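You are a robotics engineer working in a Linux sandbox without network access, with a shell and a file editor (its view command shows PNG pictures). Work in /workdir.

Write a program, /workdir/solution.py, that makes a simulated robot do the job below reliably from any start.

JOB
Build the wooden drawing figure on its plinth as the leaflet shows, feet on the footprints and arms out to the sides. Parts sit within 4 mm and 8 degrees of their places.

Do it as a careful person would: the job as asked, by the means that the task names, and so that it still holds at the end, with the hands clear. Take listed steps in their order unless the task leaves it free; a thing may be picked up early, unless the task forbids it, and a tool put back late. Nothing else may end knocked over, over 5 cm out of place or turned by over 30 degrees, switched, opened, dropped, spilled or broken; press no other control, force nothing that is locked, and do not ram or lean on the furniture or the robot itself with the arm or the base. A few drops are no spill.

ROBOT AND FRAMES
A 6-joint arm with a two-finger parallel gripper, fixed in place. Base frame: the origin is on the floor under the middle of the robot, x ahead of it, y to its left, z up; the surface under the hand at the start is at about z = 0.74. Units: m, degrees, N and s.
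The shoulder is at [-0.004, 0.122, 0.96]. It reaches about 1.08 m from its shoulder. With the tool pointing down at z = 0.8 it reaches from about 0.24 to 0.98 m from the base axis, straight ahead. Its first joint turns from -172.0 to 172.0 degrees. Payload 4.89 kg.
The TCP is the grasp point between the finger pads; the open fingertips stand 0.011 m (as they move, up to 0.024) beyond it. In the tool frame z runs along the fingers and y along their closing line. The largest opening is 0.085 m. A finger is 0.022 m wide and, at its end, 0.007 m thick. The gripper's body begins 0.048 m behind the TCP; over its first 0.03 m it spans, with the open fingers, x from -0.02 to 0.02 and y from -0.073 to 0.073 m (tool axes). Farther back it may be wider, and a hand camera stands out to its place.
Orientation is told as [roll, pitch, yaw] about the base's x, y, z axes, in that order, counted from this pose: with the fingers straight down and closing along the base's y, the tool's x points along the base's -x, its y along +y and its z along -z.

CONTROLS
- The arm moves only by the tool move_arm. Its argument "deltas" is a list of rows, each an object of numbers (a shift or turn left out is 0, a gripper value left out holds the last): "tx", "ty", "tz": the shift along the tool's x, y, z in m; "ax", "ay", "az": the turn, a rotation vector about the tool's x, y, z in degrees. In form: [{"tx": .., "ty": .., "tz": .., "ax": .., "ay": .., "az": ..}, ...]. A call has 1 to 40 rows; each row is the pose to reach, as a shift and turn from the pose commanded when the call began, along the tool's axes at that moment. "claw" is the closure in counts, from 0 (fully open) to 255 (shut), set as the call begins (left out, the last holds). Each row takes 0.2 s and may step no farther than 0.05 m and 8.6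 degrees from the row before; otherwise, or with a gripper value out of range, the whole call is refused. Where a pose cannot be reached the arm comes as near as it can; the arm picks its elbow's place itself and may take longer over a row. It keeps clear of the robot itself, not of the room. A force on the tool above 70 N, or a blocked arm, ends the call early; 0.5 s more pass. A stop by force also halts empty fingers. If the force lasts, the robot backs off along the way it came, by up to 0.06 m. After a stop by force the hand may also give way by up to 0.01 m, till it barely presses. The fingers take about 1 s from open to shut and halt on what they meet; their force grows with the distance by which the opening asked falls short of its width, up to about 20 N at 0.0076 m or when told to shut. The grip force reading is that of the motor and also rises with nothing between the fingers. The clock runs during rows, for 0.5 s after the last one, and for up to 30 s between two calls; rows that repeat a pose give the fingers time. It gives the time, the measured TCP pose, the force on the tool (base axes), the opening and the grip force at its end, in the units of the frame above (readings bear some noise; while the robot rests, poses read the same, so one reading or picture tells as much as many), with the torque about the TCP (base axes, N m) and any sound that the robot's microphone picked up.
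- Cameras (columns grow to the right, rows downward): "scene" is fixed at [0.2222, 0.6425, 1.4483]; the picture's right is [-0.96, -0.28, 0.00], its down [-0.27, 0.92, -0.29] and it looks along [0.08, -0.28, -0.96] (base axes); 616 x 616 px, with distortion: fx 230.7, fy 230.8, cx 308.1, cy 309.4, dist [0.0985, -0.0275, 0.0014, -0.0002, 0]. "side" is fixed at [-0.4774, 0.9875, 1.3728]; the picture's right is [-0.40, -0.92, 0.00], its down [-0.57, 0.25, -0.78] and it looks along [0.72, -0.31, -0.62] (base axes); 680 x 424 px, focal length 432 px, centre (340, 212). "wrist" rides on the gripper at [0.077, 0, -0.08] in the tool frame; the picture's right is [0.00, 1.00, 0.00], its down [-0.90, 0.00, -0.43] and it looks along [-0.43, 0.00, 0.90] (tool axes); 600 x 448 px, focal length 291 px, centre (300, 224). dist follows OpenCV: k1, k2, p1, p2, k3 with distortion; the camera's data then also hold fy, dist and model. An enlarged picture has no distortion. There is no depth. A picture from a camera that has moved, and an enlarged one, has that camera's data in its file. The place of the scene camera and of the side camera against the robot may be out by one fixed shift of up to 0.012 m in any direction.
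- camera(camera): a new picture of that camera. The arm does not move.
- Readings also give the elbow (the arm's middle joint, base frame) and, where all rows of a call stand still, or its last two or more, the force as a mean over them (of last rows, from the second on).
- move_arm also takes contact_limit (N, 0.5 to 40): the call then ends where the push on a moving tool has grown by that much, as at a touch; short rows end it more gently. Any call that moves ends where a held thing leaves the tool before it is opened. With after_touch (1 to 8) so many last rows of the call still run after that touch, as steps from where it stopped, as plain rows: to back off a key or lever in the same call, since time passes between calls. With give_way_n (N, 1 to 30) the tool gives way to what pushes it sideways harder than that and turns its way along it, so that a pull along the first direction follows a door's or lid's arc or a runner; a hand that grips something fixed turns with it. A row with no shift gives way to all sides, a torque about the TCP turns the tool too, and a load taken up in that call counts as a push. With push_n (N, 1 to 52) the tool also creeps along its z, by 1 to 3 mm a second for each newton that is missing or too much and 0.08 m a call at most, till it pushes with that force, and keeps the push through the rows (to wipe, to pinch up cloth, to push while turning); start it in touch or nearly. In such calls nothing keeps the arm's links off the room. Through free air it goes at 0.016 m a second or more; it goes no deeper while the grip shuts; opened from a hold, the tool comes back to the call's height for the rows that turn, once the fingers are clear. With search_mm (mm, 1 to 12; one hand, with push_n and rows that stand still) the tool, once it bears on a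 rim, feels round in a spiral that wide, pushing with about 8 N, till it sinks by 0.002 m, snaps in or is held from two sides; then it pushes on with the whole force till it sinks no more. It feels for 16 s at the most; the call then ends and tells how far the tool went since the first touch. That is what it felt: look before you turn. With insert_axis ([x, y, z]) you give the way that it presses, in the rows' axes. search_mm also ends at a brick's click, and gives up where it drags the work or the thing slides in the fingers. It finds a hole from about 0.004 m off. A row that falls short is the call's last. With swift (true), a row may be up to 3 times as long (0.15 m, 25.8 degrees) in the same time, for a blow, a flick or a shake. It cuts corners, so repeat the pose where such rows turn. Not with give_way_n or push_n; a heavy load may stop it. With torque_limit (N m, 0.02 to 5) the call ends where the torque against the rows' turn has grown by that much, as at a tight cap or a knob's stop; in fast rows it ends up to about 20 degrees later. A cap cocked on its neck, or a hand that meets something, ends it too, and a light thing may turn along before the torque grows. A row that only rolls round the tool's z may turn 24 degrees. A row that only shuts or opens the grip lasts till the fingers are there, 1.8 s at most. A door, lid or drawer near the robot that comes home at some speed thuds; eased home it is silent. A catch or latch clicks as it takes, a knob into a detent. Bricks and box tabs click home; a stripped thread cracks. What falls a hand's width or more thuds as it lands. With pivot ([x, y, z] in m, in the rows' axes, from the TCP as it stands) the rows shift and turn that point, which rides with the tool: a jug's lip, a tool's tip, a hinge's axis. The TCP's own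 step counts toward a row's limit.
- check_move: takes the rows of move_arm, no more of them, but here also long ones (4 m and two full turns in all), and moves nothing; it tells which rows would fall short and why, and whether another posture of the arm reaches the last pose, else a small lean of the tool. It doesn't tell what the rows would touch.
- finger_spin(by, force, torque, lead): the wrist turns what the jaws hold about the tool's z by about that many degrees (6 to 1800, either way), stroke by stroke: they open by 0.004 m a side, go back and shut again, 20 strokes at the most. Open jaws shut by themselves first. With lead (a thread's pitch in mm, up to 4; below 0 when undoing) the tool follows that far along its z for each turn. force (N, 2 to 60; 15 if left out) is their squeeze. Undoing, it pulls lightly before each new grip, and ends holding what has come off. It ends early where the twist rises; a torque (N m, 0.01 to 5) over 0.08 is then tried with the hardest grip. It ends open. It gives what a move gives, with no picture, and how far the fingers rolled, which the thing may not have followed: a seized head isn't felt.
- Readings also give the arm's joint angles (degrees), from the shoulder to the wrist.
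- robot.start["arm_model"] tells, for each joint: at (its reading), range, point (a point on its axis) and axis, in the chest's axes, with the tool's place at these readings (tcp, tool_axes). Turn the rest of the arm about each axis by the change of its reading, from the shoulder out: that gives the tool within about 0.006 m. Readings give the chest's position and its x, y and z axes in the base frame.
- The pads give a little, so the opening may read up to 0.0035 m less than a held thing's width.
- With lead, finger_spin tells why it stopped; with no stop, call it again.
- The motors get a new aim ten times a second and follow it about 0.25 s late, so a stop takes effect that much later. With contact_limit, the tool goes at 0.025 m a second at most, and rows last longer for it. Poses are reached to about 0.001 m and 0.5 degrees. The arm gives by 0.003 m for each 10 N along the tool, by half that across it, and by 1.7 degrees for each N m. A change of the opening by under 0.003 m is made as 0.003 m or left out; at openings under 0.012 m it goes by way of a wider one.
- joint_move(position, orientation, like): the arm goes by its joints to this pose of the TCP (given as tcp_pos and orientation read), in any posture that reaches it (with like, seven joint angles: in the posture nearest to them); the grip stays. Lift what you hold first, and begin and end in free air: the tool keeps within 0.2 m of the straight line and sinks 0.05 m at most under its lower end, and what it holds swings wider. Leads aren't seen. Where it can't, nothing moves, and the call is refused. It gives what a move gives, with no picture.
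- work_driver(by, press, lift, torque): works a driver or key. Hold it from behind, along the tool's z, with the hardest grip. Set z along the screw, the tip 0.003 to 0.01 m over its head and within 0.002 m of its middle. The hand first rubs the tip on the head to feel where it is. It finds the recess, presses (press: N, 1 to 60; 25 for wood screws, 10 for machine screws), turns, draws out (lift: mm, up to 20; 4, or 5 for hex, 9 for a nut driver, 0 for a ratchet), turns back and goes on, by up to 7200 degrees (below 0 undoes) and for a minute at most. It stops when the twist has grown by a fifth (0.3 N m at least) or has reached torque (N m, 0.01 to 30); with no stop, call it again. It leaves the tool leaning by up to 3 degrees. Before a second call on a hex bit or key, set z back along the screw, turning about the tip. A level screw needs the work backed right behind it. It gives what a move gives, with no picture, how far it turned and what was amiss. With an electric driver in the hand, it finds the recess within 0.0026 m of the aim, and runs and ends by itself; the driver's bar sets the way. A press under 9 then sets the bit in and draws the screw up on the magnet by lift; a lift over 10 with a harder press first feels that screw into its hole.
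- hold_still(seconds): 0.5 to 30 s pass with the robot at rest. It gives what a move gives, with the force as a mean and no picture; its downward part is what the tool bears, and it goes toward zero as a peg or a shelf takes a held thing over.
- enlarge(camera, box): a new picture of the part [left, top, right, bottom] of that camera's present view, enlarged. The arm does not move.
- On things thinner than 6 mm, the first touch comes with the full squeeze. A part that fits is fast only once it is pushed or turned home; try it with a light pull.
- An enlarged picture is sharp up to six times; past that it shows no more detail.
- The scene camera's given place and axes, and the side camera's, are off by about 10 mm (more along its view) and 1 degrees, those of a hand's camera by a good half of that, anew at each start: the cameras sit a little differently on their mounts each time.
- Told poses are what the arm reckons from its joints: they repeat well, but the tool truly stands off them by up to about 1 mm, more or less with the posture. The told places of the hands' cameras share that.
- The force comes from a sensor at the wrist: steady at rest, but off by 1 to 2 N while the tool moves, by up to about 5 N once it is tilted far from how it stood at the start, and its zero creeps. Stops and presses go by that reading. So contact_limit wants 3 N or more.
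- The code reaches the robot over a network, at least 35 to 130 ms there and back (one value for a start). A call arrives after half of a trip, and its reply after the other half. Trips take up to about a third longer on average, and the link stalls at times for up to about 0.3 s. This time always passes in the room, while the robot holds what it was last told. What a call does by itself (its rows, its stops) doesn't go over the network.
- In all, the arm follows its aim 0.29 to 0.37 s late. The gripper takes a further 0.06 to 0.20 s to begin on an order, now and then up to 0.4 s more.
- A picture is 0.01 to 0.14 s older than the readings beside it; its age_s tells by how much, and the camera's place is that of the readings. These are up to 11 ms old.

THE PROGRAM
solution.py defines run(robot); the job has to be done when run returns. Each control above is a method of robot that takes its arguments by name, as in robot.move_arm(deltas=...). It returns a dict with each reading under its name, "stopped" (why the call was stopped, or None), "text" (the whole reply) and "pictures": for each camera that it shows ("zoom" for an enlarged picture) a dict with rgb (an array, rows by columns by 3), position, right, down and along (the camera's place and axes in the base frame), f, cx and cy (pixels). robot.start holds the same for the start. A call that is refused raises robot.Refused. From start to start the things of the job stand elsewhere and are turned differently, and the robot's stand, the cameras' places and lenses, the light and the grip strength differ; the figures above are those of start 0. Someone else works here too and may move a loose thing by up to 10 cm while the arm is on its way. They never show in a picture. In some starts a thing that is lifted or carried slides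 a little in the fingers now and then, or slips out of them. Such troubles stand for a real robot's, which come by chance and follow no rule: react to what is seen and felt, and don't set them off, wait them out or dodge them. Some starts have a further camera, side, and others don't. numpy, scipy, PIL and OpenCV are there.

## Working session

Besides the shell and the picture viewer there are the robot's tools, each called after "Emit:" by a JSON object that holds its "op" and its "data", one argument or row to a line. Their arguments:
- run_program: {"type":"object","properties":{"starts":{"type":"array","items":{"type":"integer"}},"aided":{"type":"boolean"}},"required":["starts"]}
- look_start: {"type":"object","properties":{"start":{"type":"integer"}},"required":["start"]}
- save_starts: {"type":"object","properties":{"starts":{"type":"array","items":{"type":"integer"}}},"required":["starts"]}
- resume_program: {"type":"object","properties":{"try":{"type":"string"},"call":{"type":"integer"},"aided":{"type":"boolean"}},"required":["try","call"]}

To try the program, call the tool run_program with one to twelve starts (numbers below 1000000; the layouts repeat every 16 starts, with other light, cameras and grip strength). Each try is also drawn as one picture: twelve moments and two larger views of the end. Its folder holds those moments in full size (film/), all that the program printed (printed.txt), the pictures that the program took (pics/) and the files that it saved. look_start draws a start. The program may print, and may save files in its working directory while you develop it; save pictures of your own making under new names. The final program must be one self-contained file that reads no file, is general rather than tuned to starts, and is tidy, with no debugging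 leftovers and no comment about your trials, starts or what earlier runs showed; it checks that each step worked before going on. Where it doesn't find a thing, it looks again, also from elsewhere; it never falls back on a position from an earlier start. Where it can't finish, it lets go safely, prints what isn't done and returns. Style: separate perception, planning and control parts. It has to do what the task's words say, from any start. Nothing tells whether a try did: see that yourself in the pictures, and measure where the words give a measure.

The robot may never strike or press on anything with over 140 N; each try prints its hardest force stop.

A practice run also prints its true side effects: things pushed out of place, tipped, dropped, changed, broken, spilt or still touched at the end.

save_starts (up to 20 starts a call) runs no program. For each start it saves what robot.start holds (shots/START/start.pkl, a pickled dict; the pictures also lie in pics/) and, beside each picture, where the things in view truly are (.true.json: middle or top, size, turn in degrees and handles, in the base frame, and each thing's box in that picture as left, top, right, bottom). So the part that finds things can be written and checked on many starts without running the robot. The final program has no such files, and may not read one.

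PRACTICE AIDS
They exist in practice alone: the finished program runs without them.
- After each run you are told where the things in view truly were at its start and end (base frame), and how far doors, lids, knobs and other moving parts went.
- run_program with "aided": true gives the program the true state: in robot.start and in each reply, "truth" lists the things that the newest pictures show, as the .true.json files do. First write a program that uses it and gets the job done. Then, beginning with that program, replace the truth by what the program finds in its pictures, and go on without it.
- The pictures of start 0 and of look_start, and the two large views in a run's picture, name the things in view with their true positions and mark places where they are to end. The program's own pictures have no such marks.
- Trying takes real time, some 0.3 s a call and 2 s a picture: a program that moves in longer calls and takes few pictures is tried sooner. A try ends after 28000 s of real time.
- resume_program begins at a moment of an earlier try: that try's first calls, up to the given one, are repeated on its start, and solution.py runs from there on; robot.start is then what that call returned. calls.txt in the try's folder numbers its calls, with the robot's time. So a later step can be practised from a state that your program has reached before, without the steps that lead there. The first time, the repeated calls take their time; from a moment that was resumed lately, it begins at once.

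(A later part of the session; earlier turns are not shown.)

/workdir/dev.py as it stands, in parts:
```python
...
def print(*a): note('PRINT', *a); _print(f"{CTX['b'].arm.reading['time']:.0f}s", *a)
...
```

View /workdir/v/a.png

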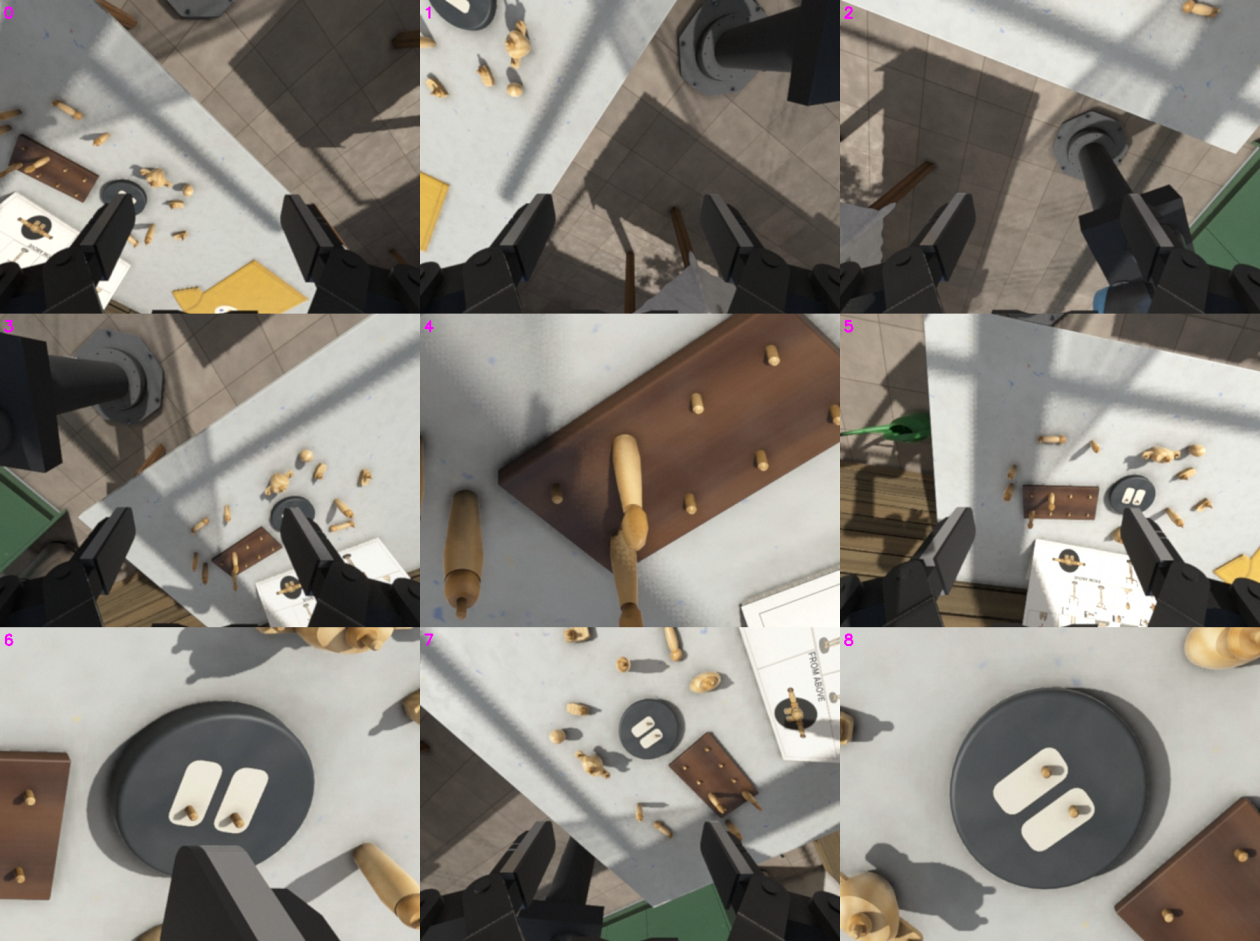

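View /workdir/v/b.png

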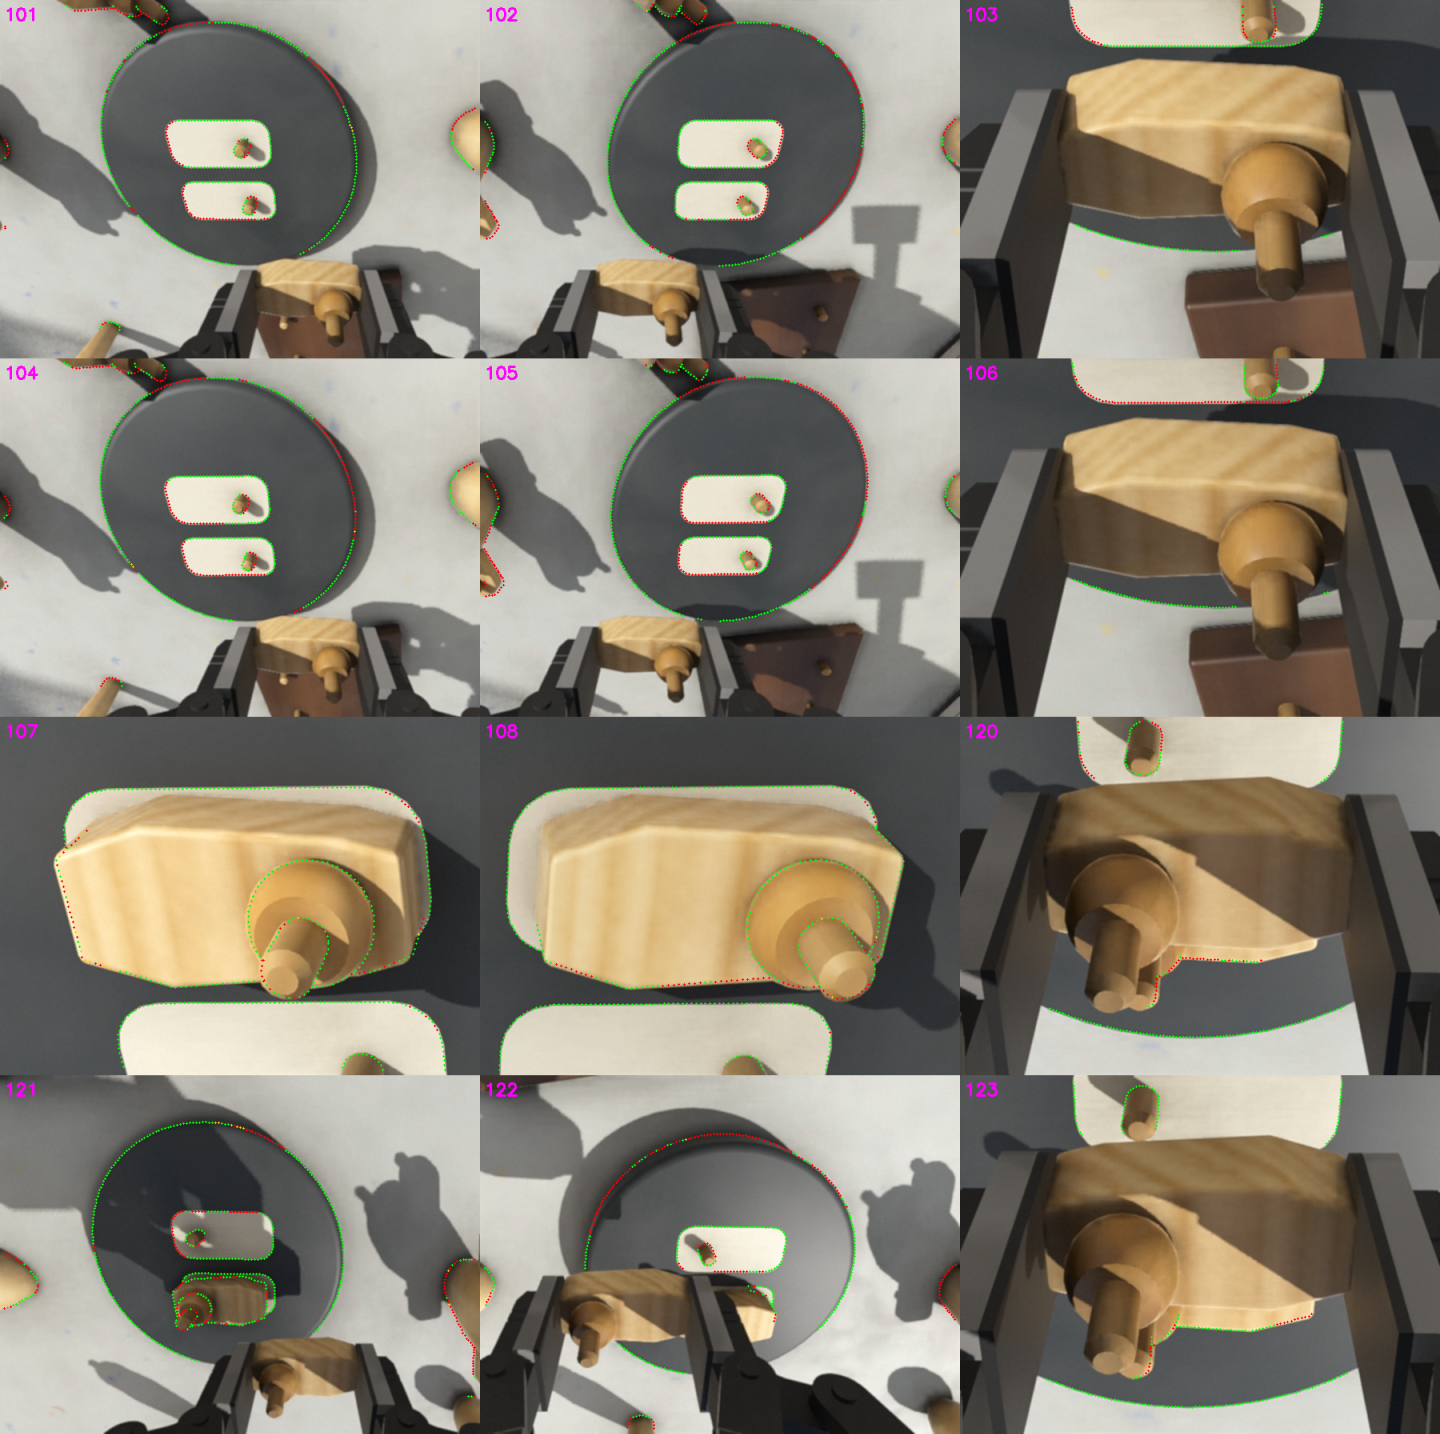

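```bash
cd /workdir && cat > q.py <<'E'
import glob,re,numpy as np
for f in sorted(glob.glob('runs/02[1-36]*/notes.txt')):
    cur=None; out=[]; cal=[]
    for l in open(f):
        if '=====' in l: cur=l.split('===== ')[1].split(' [')[0]
        if 'calib' in l: cal=l.split('calib ')[1].split(' plinth')[0]
        if 'INSERT' in l:
            a=re.findall(r'\[([^\]|]*)\]',l); e=np.array(a[0].split(),float); d=np.array(a[1].split(),float)
            out.append(('!'+cur if e[2]>3 else '')+'%.1f'%np.hypot(*d[:2]))
    print(f[5:17],' '.join(out),cal)
E
python3 q.py; sed -n 1,322p src/c_vision.py | sed -n 150,322p
```

```text
021_start112 0.2 0.9 0.5 0.6 0.3 0.5 0.4 0.3 0.3 0.2 0.8 0.1 0.4 [ 6.85  4.32 -0.54] rv [ 0.09  0.42 -0.93]
021_start118 !right foot0.2 0.6 0.6 0.5 0.6 0.3 0.5 0.5 0.5 0.4 0.5 0.6 0.6 0.5 [ 1.94 -2.05  6.18] rv [0.04 0.32 0.52]
021_start122 0.4 0.8 0.6 0.4 0.9 0.2 0.4 0.8 0.2 0.2 0.1 0.6 0.4 [ 3.51 -1.58  3.62] rv [-0.45  0.42  0.24]
021_start124 0.7 1.2 0.3 0.3 0.3 1.0 0.3 0.5 0.7 0.8 0.4 0.2 [-1.15 -3.53  9.47] rv [0.18 0.05 0.25]
022_start113 0.3 !left foot1.1 1.2 0.6 0.7 0.2 0.3 0.9 0.7 0.7 0.3 0.4 0.1 0.6 [-4.8   2.34 -0.18] rv [-0.11 -0.16 -0.08]
022_start115 0.8 0.8 0.7 1.0 0.1 1.0 0.5 1.1 0.8 [-4.72  2.73  2.35] rv [-0.08 -0.27 -0.26]
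022_start116 0.3 0.3 0.6 0.7 0.2 0.4 0.2 0.4 0.1 0.3 0.4 0.3 0.2 [-4.67  3.19 -4.28] rv [-0.34 -0.6  -0.09]
022_start140 0.9 1.2 0.3 0.6 0.1 0.6 0.5 0.1 0.2 0.6 0.7 0.7 0.3 [ 4.39 -2.11 -0.52] rv [0.08 0.19 0.09]
023_start114 0.9 0.6 0.2 0.2 0.5 0.8 0.4 0.2 0.7 0.3 0.5 1.1 0.4 [ 2.43 -0.48 -8.05] rv [-0.29 -0.55 -0.31]
023_start117 0.6 0.8 0.5 0.1 0.4 0.2 0.3 0.3 0.9 0.6 0.0 0.2 0.3 [-1.96 -0.04  1.88] rv [0.33 0.32 0.69]
023_start119 0.4 0.9 0.8 0.3 0.4 0.5 0.8 0.3 0.7 0.5 0.6 0.3 0.6 [-0.84  1.87  7.86] rv [-0.73 -0.03 -0.22]
023_start120 0.4 !left foot0.6 0.5 0.3 0.4 0.8 0.9 0.5 0.3 0.3 0.9 0.2 1.0 0.1 [-1.5  -9.8   1.62] rv [ 0.11 -0.18 -0.05]
023_start121 0.6 1.2 0.3 0.2 0.2 0.5 0.6 0.4 0.0 0.5 0.2 0.2 0.2 [  1.69   2.96 -14.3 ] rv [-0.68  0.14  0.06]
026_start123 0.5 0.9 0.5 0.2 0.2 0.1 0.5 0.4 0.2 0.4 0.4 0.2 0.1 [-1.58 -6.05  7.35] rv [-0.46 -0.14  0.32]
026_start125 !right foot1.2 1.1 !left foot0.4 1.3 0.3 0.2 0.5 0.5 0.3 0.1 0.9 0.2 0.1 0.2 0.2 [ 1.72  2.54 -2.6 ] rv [ 0.24 -0.22 -0.16]
026_start126 1.0 0.2 0.4 0.4 0.8 0.2 0.5 0.3 0.4 0.2 0.5 0.2 0.4 [ 4.46 -1.42 -5.6 ] rv [ 0.41 -0.13  0.1 ]
026_start127 0.5 0.3 0.0 0.2 0.2 0.2 0.2 0.2 0.1 0.5 0.3 0.4 0.4 [-4.97 -4.17 -9.14] rv [ 0.05 -0.32 -0.51]
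026_start134 0.8 0.6 0.6 0.4 0.2 0.6 0.4 0.1 0.5 0.4 0.4 0.9 0.1 [-2.52  1.05  0.78] rv [0.6  0.06 0.02]
def find_edges(view, pixels, normals, looks, reach):
    """Edges along each normal within reach (pixels): their offsets and their weights."""
    stride = max(1.0, reach / 10)
    steps = np.arange(-int(reach / stride) - 5, int(reach / stride) + 3) * stride
    lines = pixels[:, None] + normals[:, None] * steps[:, None]
    across = normals[:, None, ::-1] * (-1.5, 1.5) * stride
    tones = sum(view.sample(view.tones(0.6 * stride), lines + k * across) for k in (-1, 0, 1)) / 3
    strength, likely = np.zeros((2, len(pixels), len(steps) - 4))
    for look in set(looks):
        these = tones[looks == look]
        strength[looks == look] = edge_strength(these[:, 2:-2], these[:, 4:], look, view.grain)
        likely[looks == look] = plausibility(these[:, :-4], look)
    before, here, after = strength[:, :-2], strength[:, 1:-1], strength[:, 2:]
    shift = np.clip(0.5 * (after - before) / (2 * here - before - after + 1e-9), -0.5, 0.5)
    weights = np.where((here > before) & (here >= after), np.maximum(here - 0.15, 0) / 0.85, 0)
    return steps[4:-2] + shift * stride, weights * likely[:, 1:-1]


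def motion_rows(points, direction, frame):
    """How a small shift and turn of the frame moves each point along its direction."""
    axes = frame[:3, :3]
    return np.c_[direction @ axes, np.cross(points - frame[:3, 3], direction) @ axes]


def picture_slopes(view, points, normals):
    """The directions in which a point's motion shows along a picture normal, in metres at the point."""
    local = view.local(points)
    return np.c_[normals, -np.sum(normals * local[:, :2], 1) / local[:, 2]] @ view.pose[:3, :3].T


class Body:
    """A thing whose pose is sought. It may shift and turn in its frame by about spread, and rides on its parent."""

    def __init__(self, thing, spread, frame=None, parent=None):
        self.start, self.parent = thing.pose, parent
        self.thing = Thing(thing.shape, thing.pose)
        self.frame = pose_of(thing.pose[:3, 3]) if frame is None else frame
        self.spread = np.maximum(np.asarray(spread, float), 1e-6)
        self.state = np.zeros(6)
        self.length = 0.0  # of its outline, as far as that is in sight
        self.support = self.presence = 0.0  # the shares of that outline that meet an edge closely, and roughly

    @property
    def seen(self):
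        return self.presence > 0.72

    @property
    def carried(self):
        return np.eye(4) if self.parent is None else self.parent.motion

    @property
    def motion(self):
        return self.carried @ self.frame @ pose_of(self.state[:3], turn(self.state[3:])) @ inverse(self.frame)

    @property
    def pose(self):
        return self.motion @ self.start

    @property
    def frame_now(self):
        return self.carried @ self.frame @ pose_of(self.state[:3])


class Fitter:
    """Fits bodies to pictures: a random search for the rough pose, then least squares on the edges."""

    def __init__(self, views, bodies, others=()):
        self.views, self.bodies = views, bodies
        self.things = [body.thing for body in bodies] + list(others)
        self.random = np.random.default_rng(0)

    def outlines(self, body, spacing):
        for each in self.bodies:
            each.thing.pose = each.pose
        for view in self.views:
            scale = view.pixel_size(body.thing.pose[:3, 3])
            points, normals, looks = outline(view, body.thing, self.things, max(2.0, spacing / scale))
            if len(points):
                yield view, scale, points, normals, looks, max(2.0 * scale, spacing)

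    def sweep(self, body, share, grain):
        """Tries many poses round the present one and keeps the one whose outline meets most edges."""
        tries = np.r_[[np.zeros(6)], self.random.normal(size=(500, 6)) * body.spread * share]
        score = -0.5 * np.sum(((body.state + tries) / body.spread) ** 2, 1)
        stiff = [each for each in self.bodies if each.parent is body and each.spread[3] < body.spread[3] / 2]
        for view, scale, points, normals, looks, _ in (found for each in [body, *stiff]
                                                       for found in self.outlines(each, 2.5 * MM)):
            flows = [motion_rows(points, picture_slopes(view, points, np.tile(axis, (len(points), 1))),
                                 body.frame_now) * (view.focal / view.local(points)[:, 2:]) for axis in np.eye(2)]
            pixels = view.project(points) + np.stack([tries @ flow.T for flow in flows], -1)
            span = max(1.0, grain / scale)
            inner, outer = (view.sample(view.tones(0.6 * span), pixels + k * span * normals) for k in (-1, 1))
            for look in set(looks):
                these = looks == look
                score += 3 * np.sum(edge_strength(inner[:, these], outer[:, these], look, view.grain)
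                                    * plausibility(inner[:, these], look), 1)
        body.state = body.state + tries[score.argmax()]

    def measure(self, reach, with_mount):
        """For all outline points: motion rows, edge offsets (m), edge weights, owner, length and pixel size."""
        found = []
        for index, body in enumerate(self.bodies):
            for view, scale, points, normals, looks, spacing in self.outlines(body, 0.7 * MM):
                offsets, weights = find_edges(view, view.project(points), normals, looks, max(3, reach / scale))
                best = np.argsort(-weights, 1)[:, :4]
                slopes = picture_slopes(view, points, normals)
                rows = np.zeros((len(points), len(self.bodies) + 1, 6))
                link = body
                while link is not None:
                    rows[:, self.bodies.index(link)] = motion_rows(points, slopes, link.frame_now)
                    link = link.parent
                rows[:, -1] = -motion_rows(points, slopes, view.pose) * with_mount
                sizes = view.local(points)[:, 2] / view.focal
                found.append((rows.reshape(len(points), -1), np.take_along_axis(offsets, best, 1) * sizes[:, None],
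                              np.take_along_axis(weights, best, 1), np.full(len(points), index),
                              np.full(len(points), spacing), sizes))
        return [np.concatenate(column) for column in zip(*found)]

    def refine(self, reach, mount_state=None):
        """One round of least squares, in which each outline point draws toward the edges near it."""
        found = self.measure(reach, mount_state is not None)
        if not found:
            return np.zeros(6)
        rows, offsets, weights, owner, lengths, sizes = found
        state = np.concatenate([body.state for body in self.bodies] + [np.zeros(6) if mount_state is None
                                                                        else mount_state])
        prior = 1 / np.concatenate([body.spread for body in self.bodies] + [MOUNT_SPREAD]) ** 2
        finest = np.maximum(0.15 * MM, 0.6 * sizes)
        step = np.zeros(len(state))
        for width in np.geomspace(0.5 * reach, 0.2 * reach, 8):
            width = np.maximum(width, finest)
            pull = weights * np.exp(-0.5 * ((offsets - (rows @ step)[:, None]) / width[:, None]) ** 2)
            total = pull.sum(1)
            aim = np.sum(pull * offsets, 1) / (total + 1e-9)
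            trust = total / (total + 0.15) * lengths / (6 * MM) / np.maximum(0.5 * width, 1.5 * finest) ** 2
            normal = rows.T @ (trust[:, None] * rows) + np.diag(prior)
            step = np.linalg.solve(normal, rows.T @ (trust * aim) - prior * state)
        misses = np.abs(offsets - (rows @ step)[:, None]) / np.maximum(0.3 * MM, sizes)[:, None]
        closely, roughly = (np.clip(np.max(weights * (misses < most), 1) / 0.25, 0, 1) * lengths for most in (1, 2.5))
        for index, body in enumerate(self.bodies):
            body.state = body.state + step[6 * index:6 * index + 6]
            body.length = lengths[owner == index].sum()
            body.support, body.presence = (met[owner == index].sum() / (body.length + 1e-6) for met in (closely, roughly))
        return step[-6:]

    def run(self):
        for body in self.bodies:
            lever = np.linalg.norm(apply(body.start, body.thing.shape.points) - body.frame[:3, 3], axis=1).max()
            size = max(body.spread[:3].max(), 0.6 * lever * body.spread[3:].max())
            share = 1.0
            while share * size > 0.9 * MM:
                self.sweep(body, share, np.clip(0.4 * share * size, 0.6 * MM, 2.5 * MM))
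                share *= 0.5
        for reach in (2.0, 1.2, 0.8):
            self.refine(reach * MM)
        return self.bodies


def fit(views, thing, spread, frame=None, others=()):
    return Fitter(views, [Body(thing, spread, frame)], [other for other in others if other is not thing]).run()[0]


def calibrate(views, plinth):
    """Finds the wrist camera's true seat and the plinth's pose from several views of the plinth."""
    body = Body(plinth, [0.02, 0.02, 0.01, 0, 0, 0.3])
    fitter, state = Fitter(views, [body]), np.zeros(6)
    for reach in (14, 12, 9, 6, 4, 2, 1.2, 0.8):
        for view in views:
            view.mount = pose_of(state[:3], turn(state[3:]))
        state = state + fitter.refine(reach * MM, state)
    return pose_of(state[:3], turn(state[3:])), body
```

```bash
cd /workdir && cat > q.py <<'E'
import glob,re,numpy as np,collections
np.set_printoptions(precision=2,suppress=True)
D=collections.defaultdict(list)
for f in sorted(glob.glob('runs/02[1-36]*/notes.txt')):
    cur=None; fresh=False
    for l in open(f):
        if '=====' in l: cur=l.split('===== ')[1].split(' [')[0]
        if 'release' in l: fresh=True
        if '=====' in l or 'REVIEW' in l: fresh=False
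        if fresh and ' fig ' in l and cur+' state' in l:
            a=re.findall(r'\[([^\]|]*)\]',l); D[cur].append(np.r_[np.array(a[1].split(),float),np.array(a[2].split(),float),np.array(a[3].split(),float)]); fresh=False
for k,v in D.items():
    v=np.array(v); print(k.ljust(16),len(v),'state',v[:,:3].mean(0),v[:,:3].std(0),'off',v[:,3:6].mean(0),v[:,3:6].std(0),'rv',v[:,6:].mean(0),v[:,6:].std(0))
E
python3 q.py
```

```text
right foot       18 state [-0.02  0.17  1.05] [0.23 0.22 0.34] off [-0.15  0.07  1.05] [0.2  0.26 0.34] rv [ 0.02  0.07 -0.2 ] [0.04 0.04 0.28]
left foot        18 state [ 0.06 -0.04  1.09] [0.23 0.24 0.3 ] off [0.05 0.05 1.09] [0.19 0.28 0.3 ] rv [ 0.02 -0.04  0.35] [0.05 0.07 0.3 ]
right shin       18 state [-0.02 -0.01 -0.4 ] [0.27 0.24 0.37] off [-0.34 -0.04  0.78] [0.42 0.49 0.26] rv [-0.01  0.03  0.  ] [0.06 0.05 0.  ]
left shin        18 state [ 0.09 -0.   -0.41] [0.26 0.28 0.34] off [0.09 0.1  0.69] [0.31 0.44 0.37] rv [-0.   -0.03  0.  ] [0.06 0.06 0.  ]
right thigh      18 state [0.08 0.17 0.26] [0.25 0.26 0.46] off [-0.34  0.14  1.19] [0.46 0.51 0.34] rv [-0.02 -0.08  0.  ] [0.08 0.05 0.  ]
left thigh       18 state [ 0.04 -0.02  0.25] [0.25 0.22 0.37] off [0.05 0.19 1.07] [0.45 0.57 0.3 ] rv [0.01 0.04 0.  ] [0.09 0.06 0.  ]
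pelvis           18 state [ 0.06  0.08 -0.09] [0.21 0.31 0.33] off [-0.07  0.24  0.83] [0.56 0.38 0.33] rv [-0.1   0.03  0.19] [0.18 0.17 1.72]
chest            18 state [ 0.12 -0.02 -0.29] [0.22 0.24 0.43] off [0.13 0.49 0.48] [0.59 0.49 0.42] rv [-0.05 -0.01 -0.15] [0.13 0.21 0.2 ]
head             18 state [ 0.03 -0.   -0.25] [0.19 0.2  0.22] off [ 0.18  0.44 -0.  ] [0.52 0.54 0.78] rv [ 0.16 -0.02 -0.04] [0.76 0.42 0.11]
right upper arm  17 state [ 0.03 -0.23 -0.05] [0.15 0.24 0.14] off [ 1.58 -0.42 -1.46] [1.09 0.42 0.99] rv [0.31 8.61 0.14] [1.45 2.15 0.84]
left upper arm   17 state [-0.14  0.03  0.05] [0.17 0.19 0.13] off [-0.41  0.23  0.23] [0.52 0.46 0.49] rv [-0.32  5.47  0.1 ] [0.86 0.52 0.93]
right forearm    18 state [-0.01  0.15 -0.17] [0.18 0.2  0.12] off [-0.86  0.47 -6.38] [0.67 1.05 0.72] rv [-0.11 -6.7   0.12] [0.41 0.27 1.47]
left forearm     16 state [ 0.28 -0.08 -0.16] [0.13 0.15 0.09] off [ 1.14  0.36 -6.35] [0.44 1.05 0.66] rv [0.15 6.4  0.32] [0.25 0.21 0.75]
```

```bash
cd /workdir && cat src/a_geometry.py; sed -n 1,150p src/c_vision.py
```

```text
"""Builds the wooden drawing figure on its plinth, in the order of the leaflet."""
import copy
import functools
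import itertools
from collections import Counter
from dataclasses import dataclass, field, replace

import cv2
import numpy as np
from scipy import ndimage
from scipy.optimize import linear_sum_assignment
from scipy.spatial import ConvexHull, cKDTree
from scipy.spatial.transform import Rotation

# ======================================================================================
# Geometry. Lengths are metres, poses are 4 x 4 matrices.
# ======================================================================================

MM = 0.001
DEG = np.pi / 180
X, Y, Z = np.eye(3)
TOOL_DOWN = np.diag([-1.0, 1.0, -1.0])


def unit(v):
    return np.asarray(v, float) / (np.linalg.norm(v) + 1e-12)


def turn(rotvec):
    return cv2.Rodrigues(np.asarray(rotvec, float))[0]


def turn_vector(rotation):
    return Rotation.from_matrix(rotation).as_rotvec()


def pose_of(position=(0, 0, 0), rotation=np.eye(3)):
    pose = np.eye(4)
    pose[:3, :3], pose[:3, 3] = rotation, position
    return pose


def inverse(pose):
    return pose_of(-pose[:3, :3].T @ pose[:3, 3], pose[:3, :3].T)


def apply(pose, points):
    return np.asarray(points) @ pose[:3, :3].T + pose[:3, 3]


def shifted(pose, offset):
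    return pose_of(pose[:3, 3] + offset, pose[:3, :3])


def yaw_of(pose):
    return np.arctan2(pose[1, 0], pose[0, 0])


def wrap(angle):
    return (angle + np.pi) % (2 * np.pi) - np.pi


def heading(angle):
    return np.array([np.cos(angle), np.sin(angle), 0.0])


def angle_between(a, b):
    return np.arccos(np.clip(unit(a) @ unit(b), -1, 1))


def swing(a, b):
    """The smallest rotation that takes direction a to direction b."""
    axis = np.cross(a, b)
    if np.linalg.norm(axis) < 1e-9:
        axis = np.cross(a, X if abs(a[0]) < 0.9 else Y)
    return turn(unit(axis) * angle_between(a, b))


def gap(a, b):
    """Distance and angle between two poses."""
    return np.linalg.norm(a[:3, 3] - b[:3, 3]), np.linalg.norm(turn_vector(a[:3, :3].T @ b[:3, :3]))


def inset(points, area):
    """How far level points lie inside the convex hull of the area's points."""
    walls = ConvexHull(area).equations
    return -np.max(points @ walls[:, :2].T + walls[:, 2], -1)


class Trouble(Exception):
    """A step that did not work."""


class NoWay(Trouble):
    """A move that could not be made, with nothing touched."""


# ======================================================================================
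# Perception, part 1: pictures, and shapes fitted to their outlines
# ======================================================================================

MOUNT_SPREAD = (0.007, 0.007, 0.014, 0.012, 0.012, 0.012)


class View:
    """A wrist picture. mount is the camera's true seat against its told one; screens are the hand and its load."""

    def __init__(self, picture, tool, mount, screens=()):
        self.rgb = picture.get("rgb")
        self.tool, self.mount, self.screens = tool, mount, list(screens)
        self.focal = picture["f"]
        self.centre = np.array([picture["cx"], picture["cy"]]) - 0.5
        self.size = np.array(self.rgb.shape[1::-1])
        self.white = (0.0, 0.0, 0.0)

    @property
    def pose(self):
        return self.tool @ CAMERA_ON_TOOL @ self.mount

    def from_tool(self):
        """The same picture with the tool at the origin, past the bare hand."""
        view = copy.copy(self)
        view.tool, view.screens = np.eye(4), [Thing(self.screens[0].shape, np.eye(4))]
        return view

    def local(self, points):
        pose = self.pose
        return (np.asarray(points) - pose[:3, 3]) @ pose[:3, :3]

    def project(self, points):
        local = self.local(points)
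        return local[..., :2] / np.maximum(local[..., 2:], 0.01) * self.focal + self.centre

    def contains(self, pixels, margin=0):
        return np.all((pixels >= margin) & (pixels <= self.size - 1 - margin), axis=-1)

    def pixel_size(self, point):
        return max(self.local(point)[2], 0.02) / self.focal

    def rays(self, pixels):
        flat = (np.asarray(pixels, float) - self.centre) / self.focal
        return np.concatenate([flat, np.ones_like(flat[..., :1])], -1) @ self.pose[:3, :3].T

    def tones(self, blur):
        """Lightness, yellowness and redness as logarithms, so that shade changes only the first."""
        return self.blurred_tones(max(round(2 * blur) / 2, 0.7), self.white)

    @functools.lru_cache(maxsize=30)
    def blurred_tones(self, blur, white):
        smooth = cv2.GaussianBlur(self.rgb.astype(np.float32), (0, 0), blur)
        red, green, blue = np.moveaxis(np.log(smooth + 8) - np.float32(white), 2, 0)
        return np.dstack([(red + green + blue) / 3, green - blue, red - green])

    @property
    def grain(self):
        """The usual contrast between neighbouring points, as it would be at the lightness of white."""
        return self.raw_grain / np.exp(np.mean(self.white))

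    def raw_grain(self):
        tones = cv2.blur(self.blurred_tones(0.7, (0.0, 0.0, 0.0)), (1, 4))[::5]
        return np.median(contrast(tones[:, 2:], tones[:, :-2]) * np.exp(tones[:, 2:, 0]))

    def sample(self, image, pixels):
        return cv2.remap(image, pixels.astype(np.float32), None, cv2.INTER_LINEAR, borderMode=cv2.BORDER_REPLICATE)

    def silhouette(self, things):
        """The pixels that the things cover. The plinth's disc is left out, since parts may lie on it."""
        mask = np.zeros(self.rgb.shape[:2], np.uint8)
        for thing in things:
            for piece in (piece for piece in thing.shape.pieces if piece.look == "wood"):
                corners = np.round(self.project(apply(thing.pose, piece.points)) * 8).astype(np.int32)
                cv2.fillConvexPoly(mask, cv2.convexHull(corners), 1, shift=3)
        return mask


def woodness(tones):
    """From 0 to 1: how much a tone looks like the figure's pale wood, which is more yellow than red."""
    yellow, red = tones[..., 1], tones[..., 2]
    return np.clip(np.minimum.reduce([(yellow - 0.07) / 0.12, (yellow - red + 0.06) / 0.08, (0.72 - yellow) / 0.1]), 0, 1)


def contrast(inner, outer):
    change = inner - outer
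    return np.sqrt(change[..., 0] ** 2 + 6 * change[..., 1] ** 2 + 3 * change[..., 2] ** 2)


def edge_strength(inner, outer, look, grain):
    """From 0 to 1: how much a change of tone looks like the outline of a piece, and not like the picture's grain."""
    if look == "wood":
        noise = 2 * grain * np.exp(-0.5 * (inner + outer)[..., 0])
        size = np.sqrt(np.maximum(contrast(inner, outer) ** 2 - noise ** 2, 0))
    else:
        size = np.maximum((inner - outer)[..., 0] * (1 if look == "light" else -1), 0)
    return size / (size + 0.12)


def plausibility(inner, look):
    return 0.1 + 0.9 * woodness(inner) if look == "wood" else 1.0


def rim(view, corners, spacing):
    """Evenly spaced points on a convex piece's outline, with their outward normals in the picture."""
    pixels = view.project(corners)
    order = cv2.convexHull(pixels.astype(np.float32), returnPoints=False).ravel()
    corners, pixels = corners[order], pixels[order]
    sides = np.roll(pixels, -1, 0) - pixels
    lengths = np.linalg.norm(sides, axis=1) + 1e-9
    normals = sides[:, ::-1] * (1, -1) / lengths[:, None]
    normals *= np.sign(np.sum(normals * (pixels - pixels.mean(0))))
    ends = np.r_[0, np.cumsum(lengths)]
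    along = np.arange(0.5 * spacing, ends[-1], max(spacing, ends[-1] / 1500))
    side = np.searchsorted(ends, along) - 1
    share = ((along - ends[side]) / lengths[side])[:, None]
    return (1 - share) * corners[side] + share * np.roll(corners, -1, 0)[side], normals[side]


def unhidden(view, points, thing, margin, but=None):
    """Which points the thing leaves in sight."""
    free = np.ones(len(points), bool)
    pixels, back = view.project(points), inverse(thing.pose)
    eye, slack = apply(back, view.pose[:3, 3]), max(margin, 0) * view.focal / 0.04
    for piece in thing.shape.pieces:
        corners = view.project(apply(thing.pose, piece.points))
        near = free & np.all((pixels > corners.min(0) - slack) & (pixels < corners.max(0) + slack), 1)
        if piece is not but and near.any():
            free[near] = ~piece.hides(eye, apply(back, points[near]), margin)
    return free


def outline(view, thing, others, spacing):
    """The thing's visible outline: points, picture normals and the looks of their pieces."""
    found = []
    for piece in thing.shape.pieces:
        points, normals = rim(view, apply(thing.pose, piece.points), spacing)
        keep = view.contains(view.project(points), 5)
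        keep[keep] = unhidden(view, points[keep], thing, -0.1 * MM, piece)
        found.append((points[keep], normals[keep], np.full(keep.sum(), piece.look, object)))
    points, normals, looks = (np.concatenate(column) for column in zip(*found))
    keep = np.ones(len(points), bool)
    for other, margin in [(o, 1.2 * MM) for o in view.screens] + [(o, -0.1 * MM) for o in others]:
        if other is not thing and keep.any():
            keep[keep] = unhidden(view, points[keep], other, margin)
    return points[keep], normals[keep], looks[keep]


def find_edges(view, pixels, normals, looks, reach):
```

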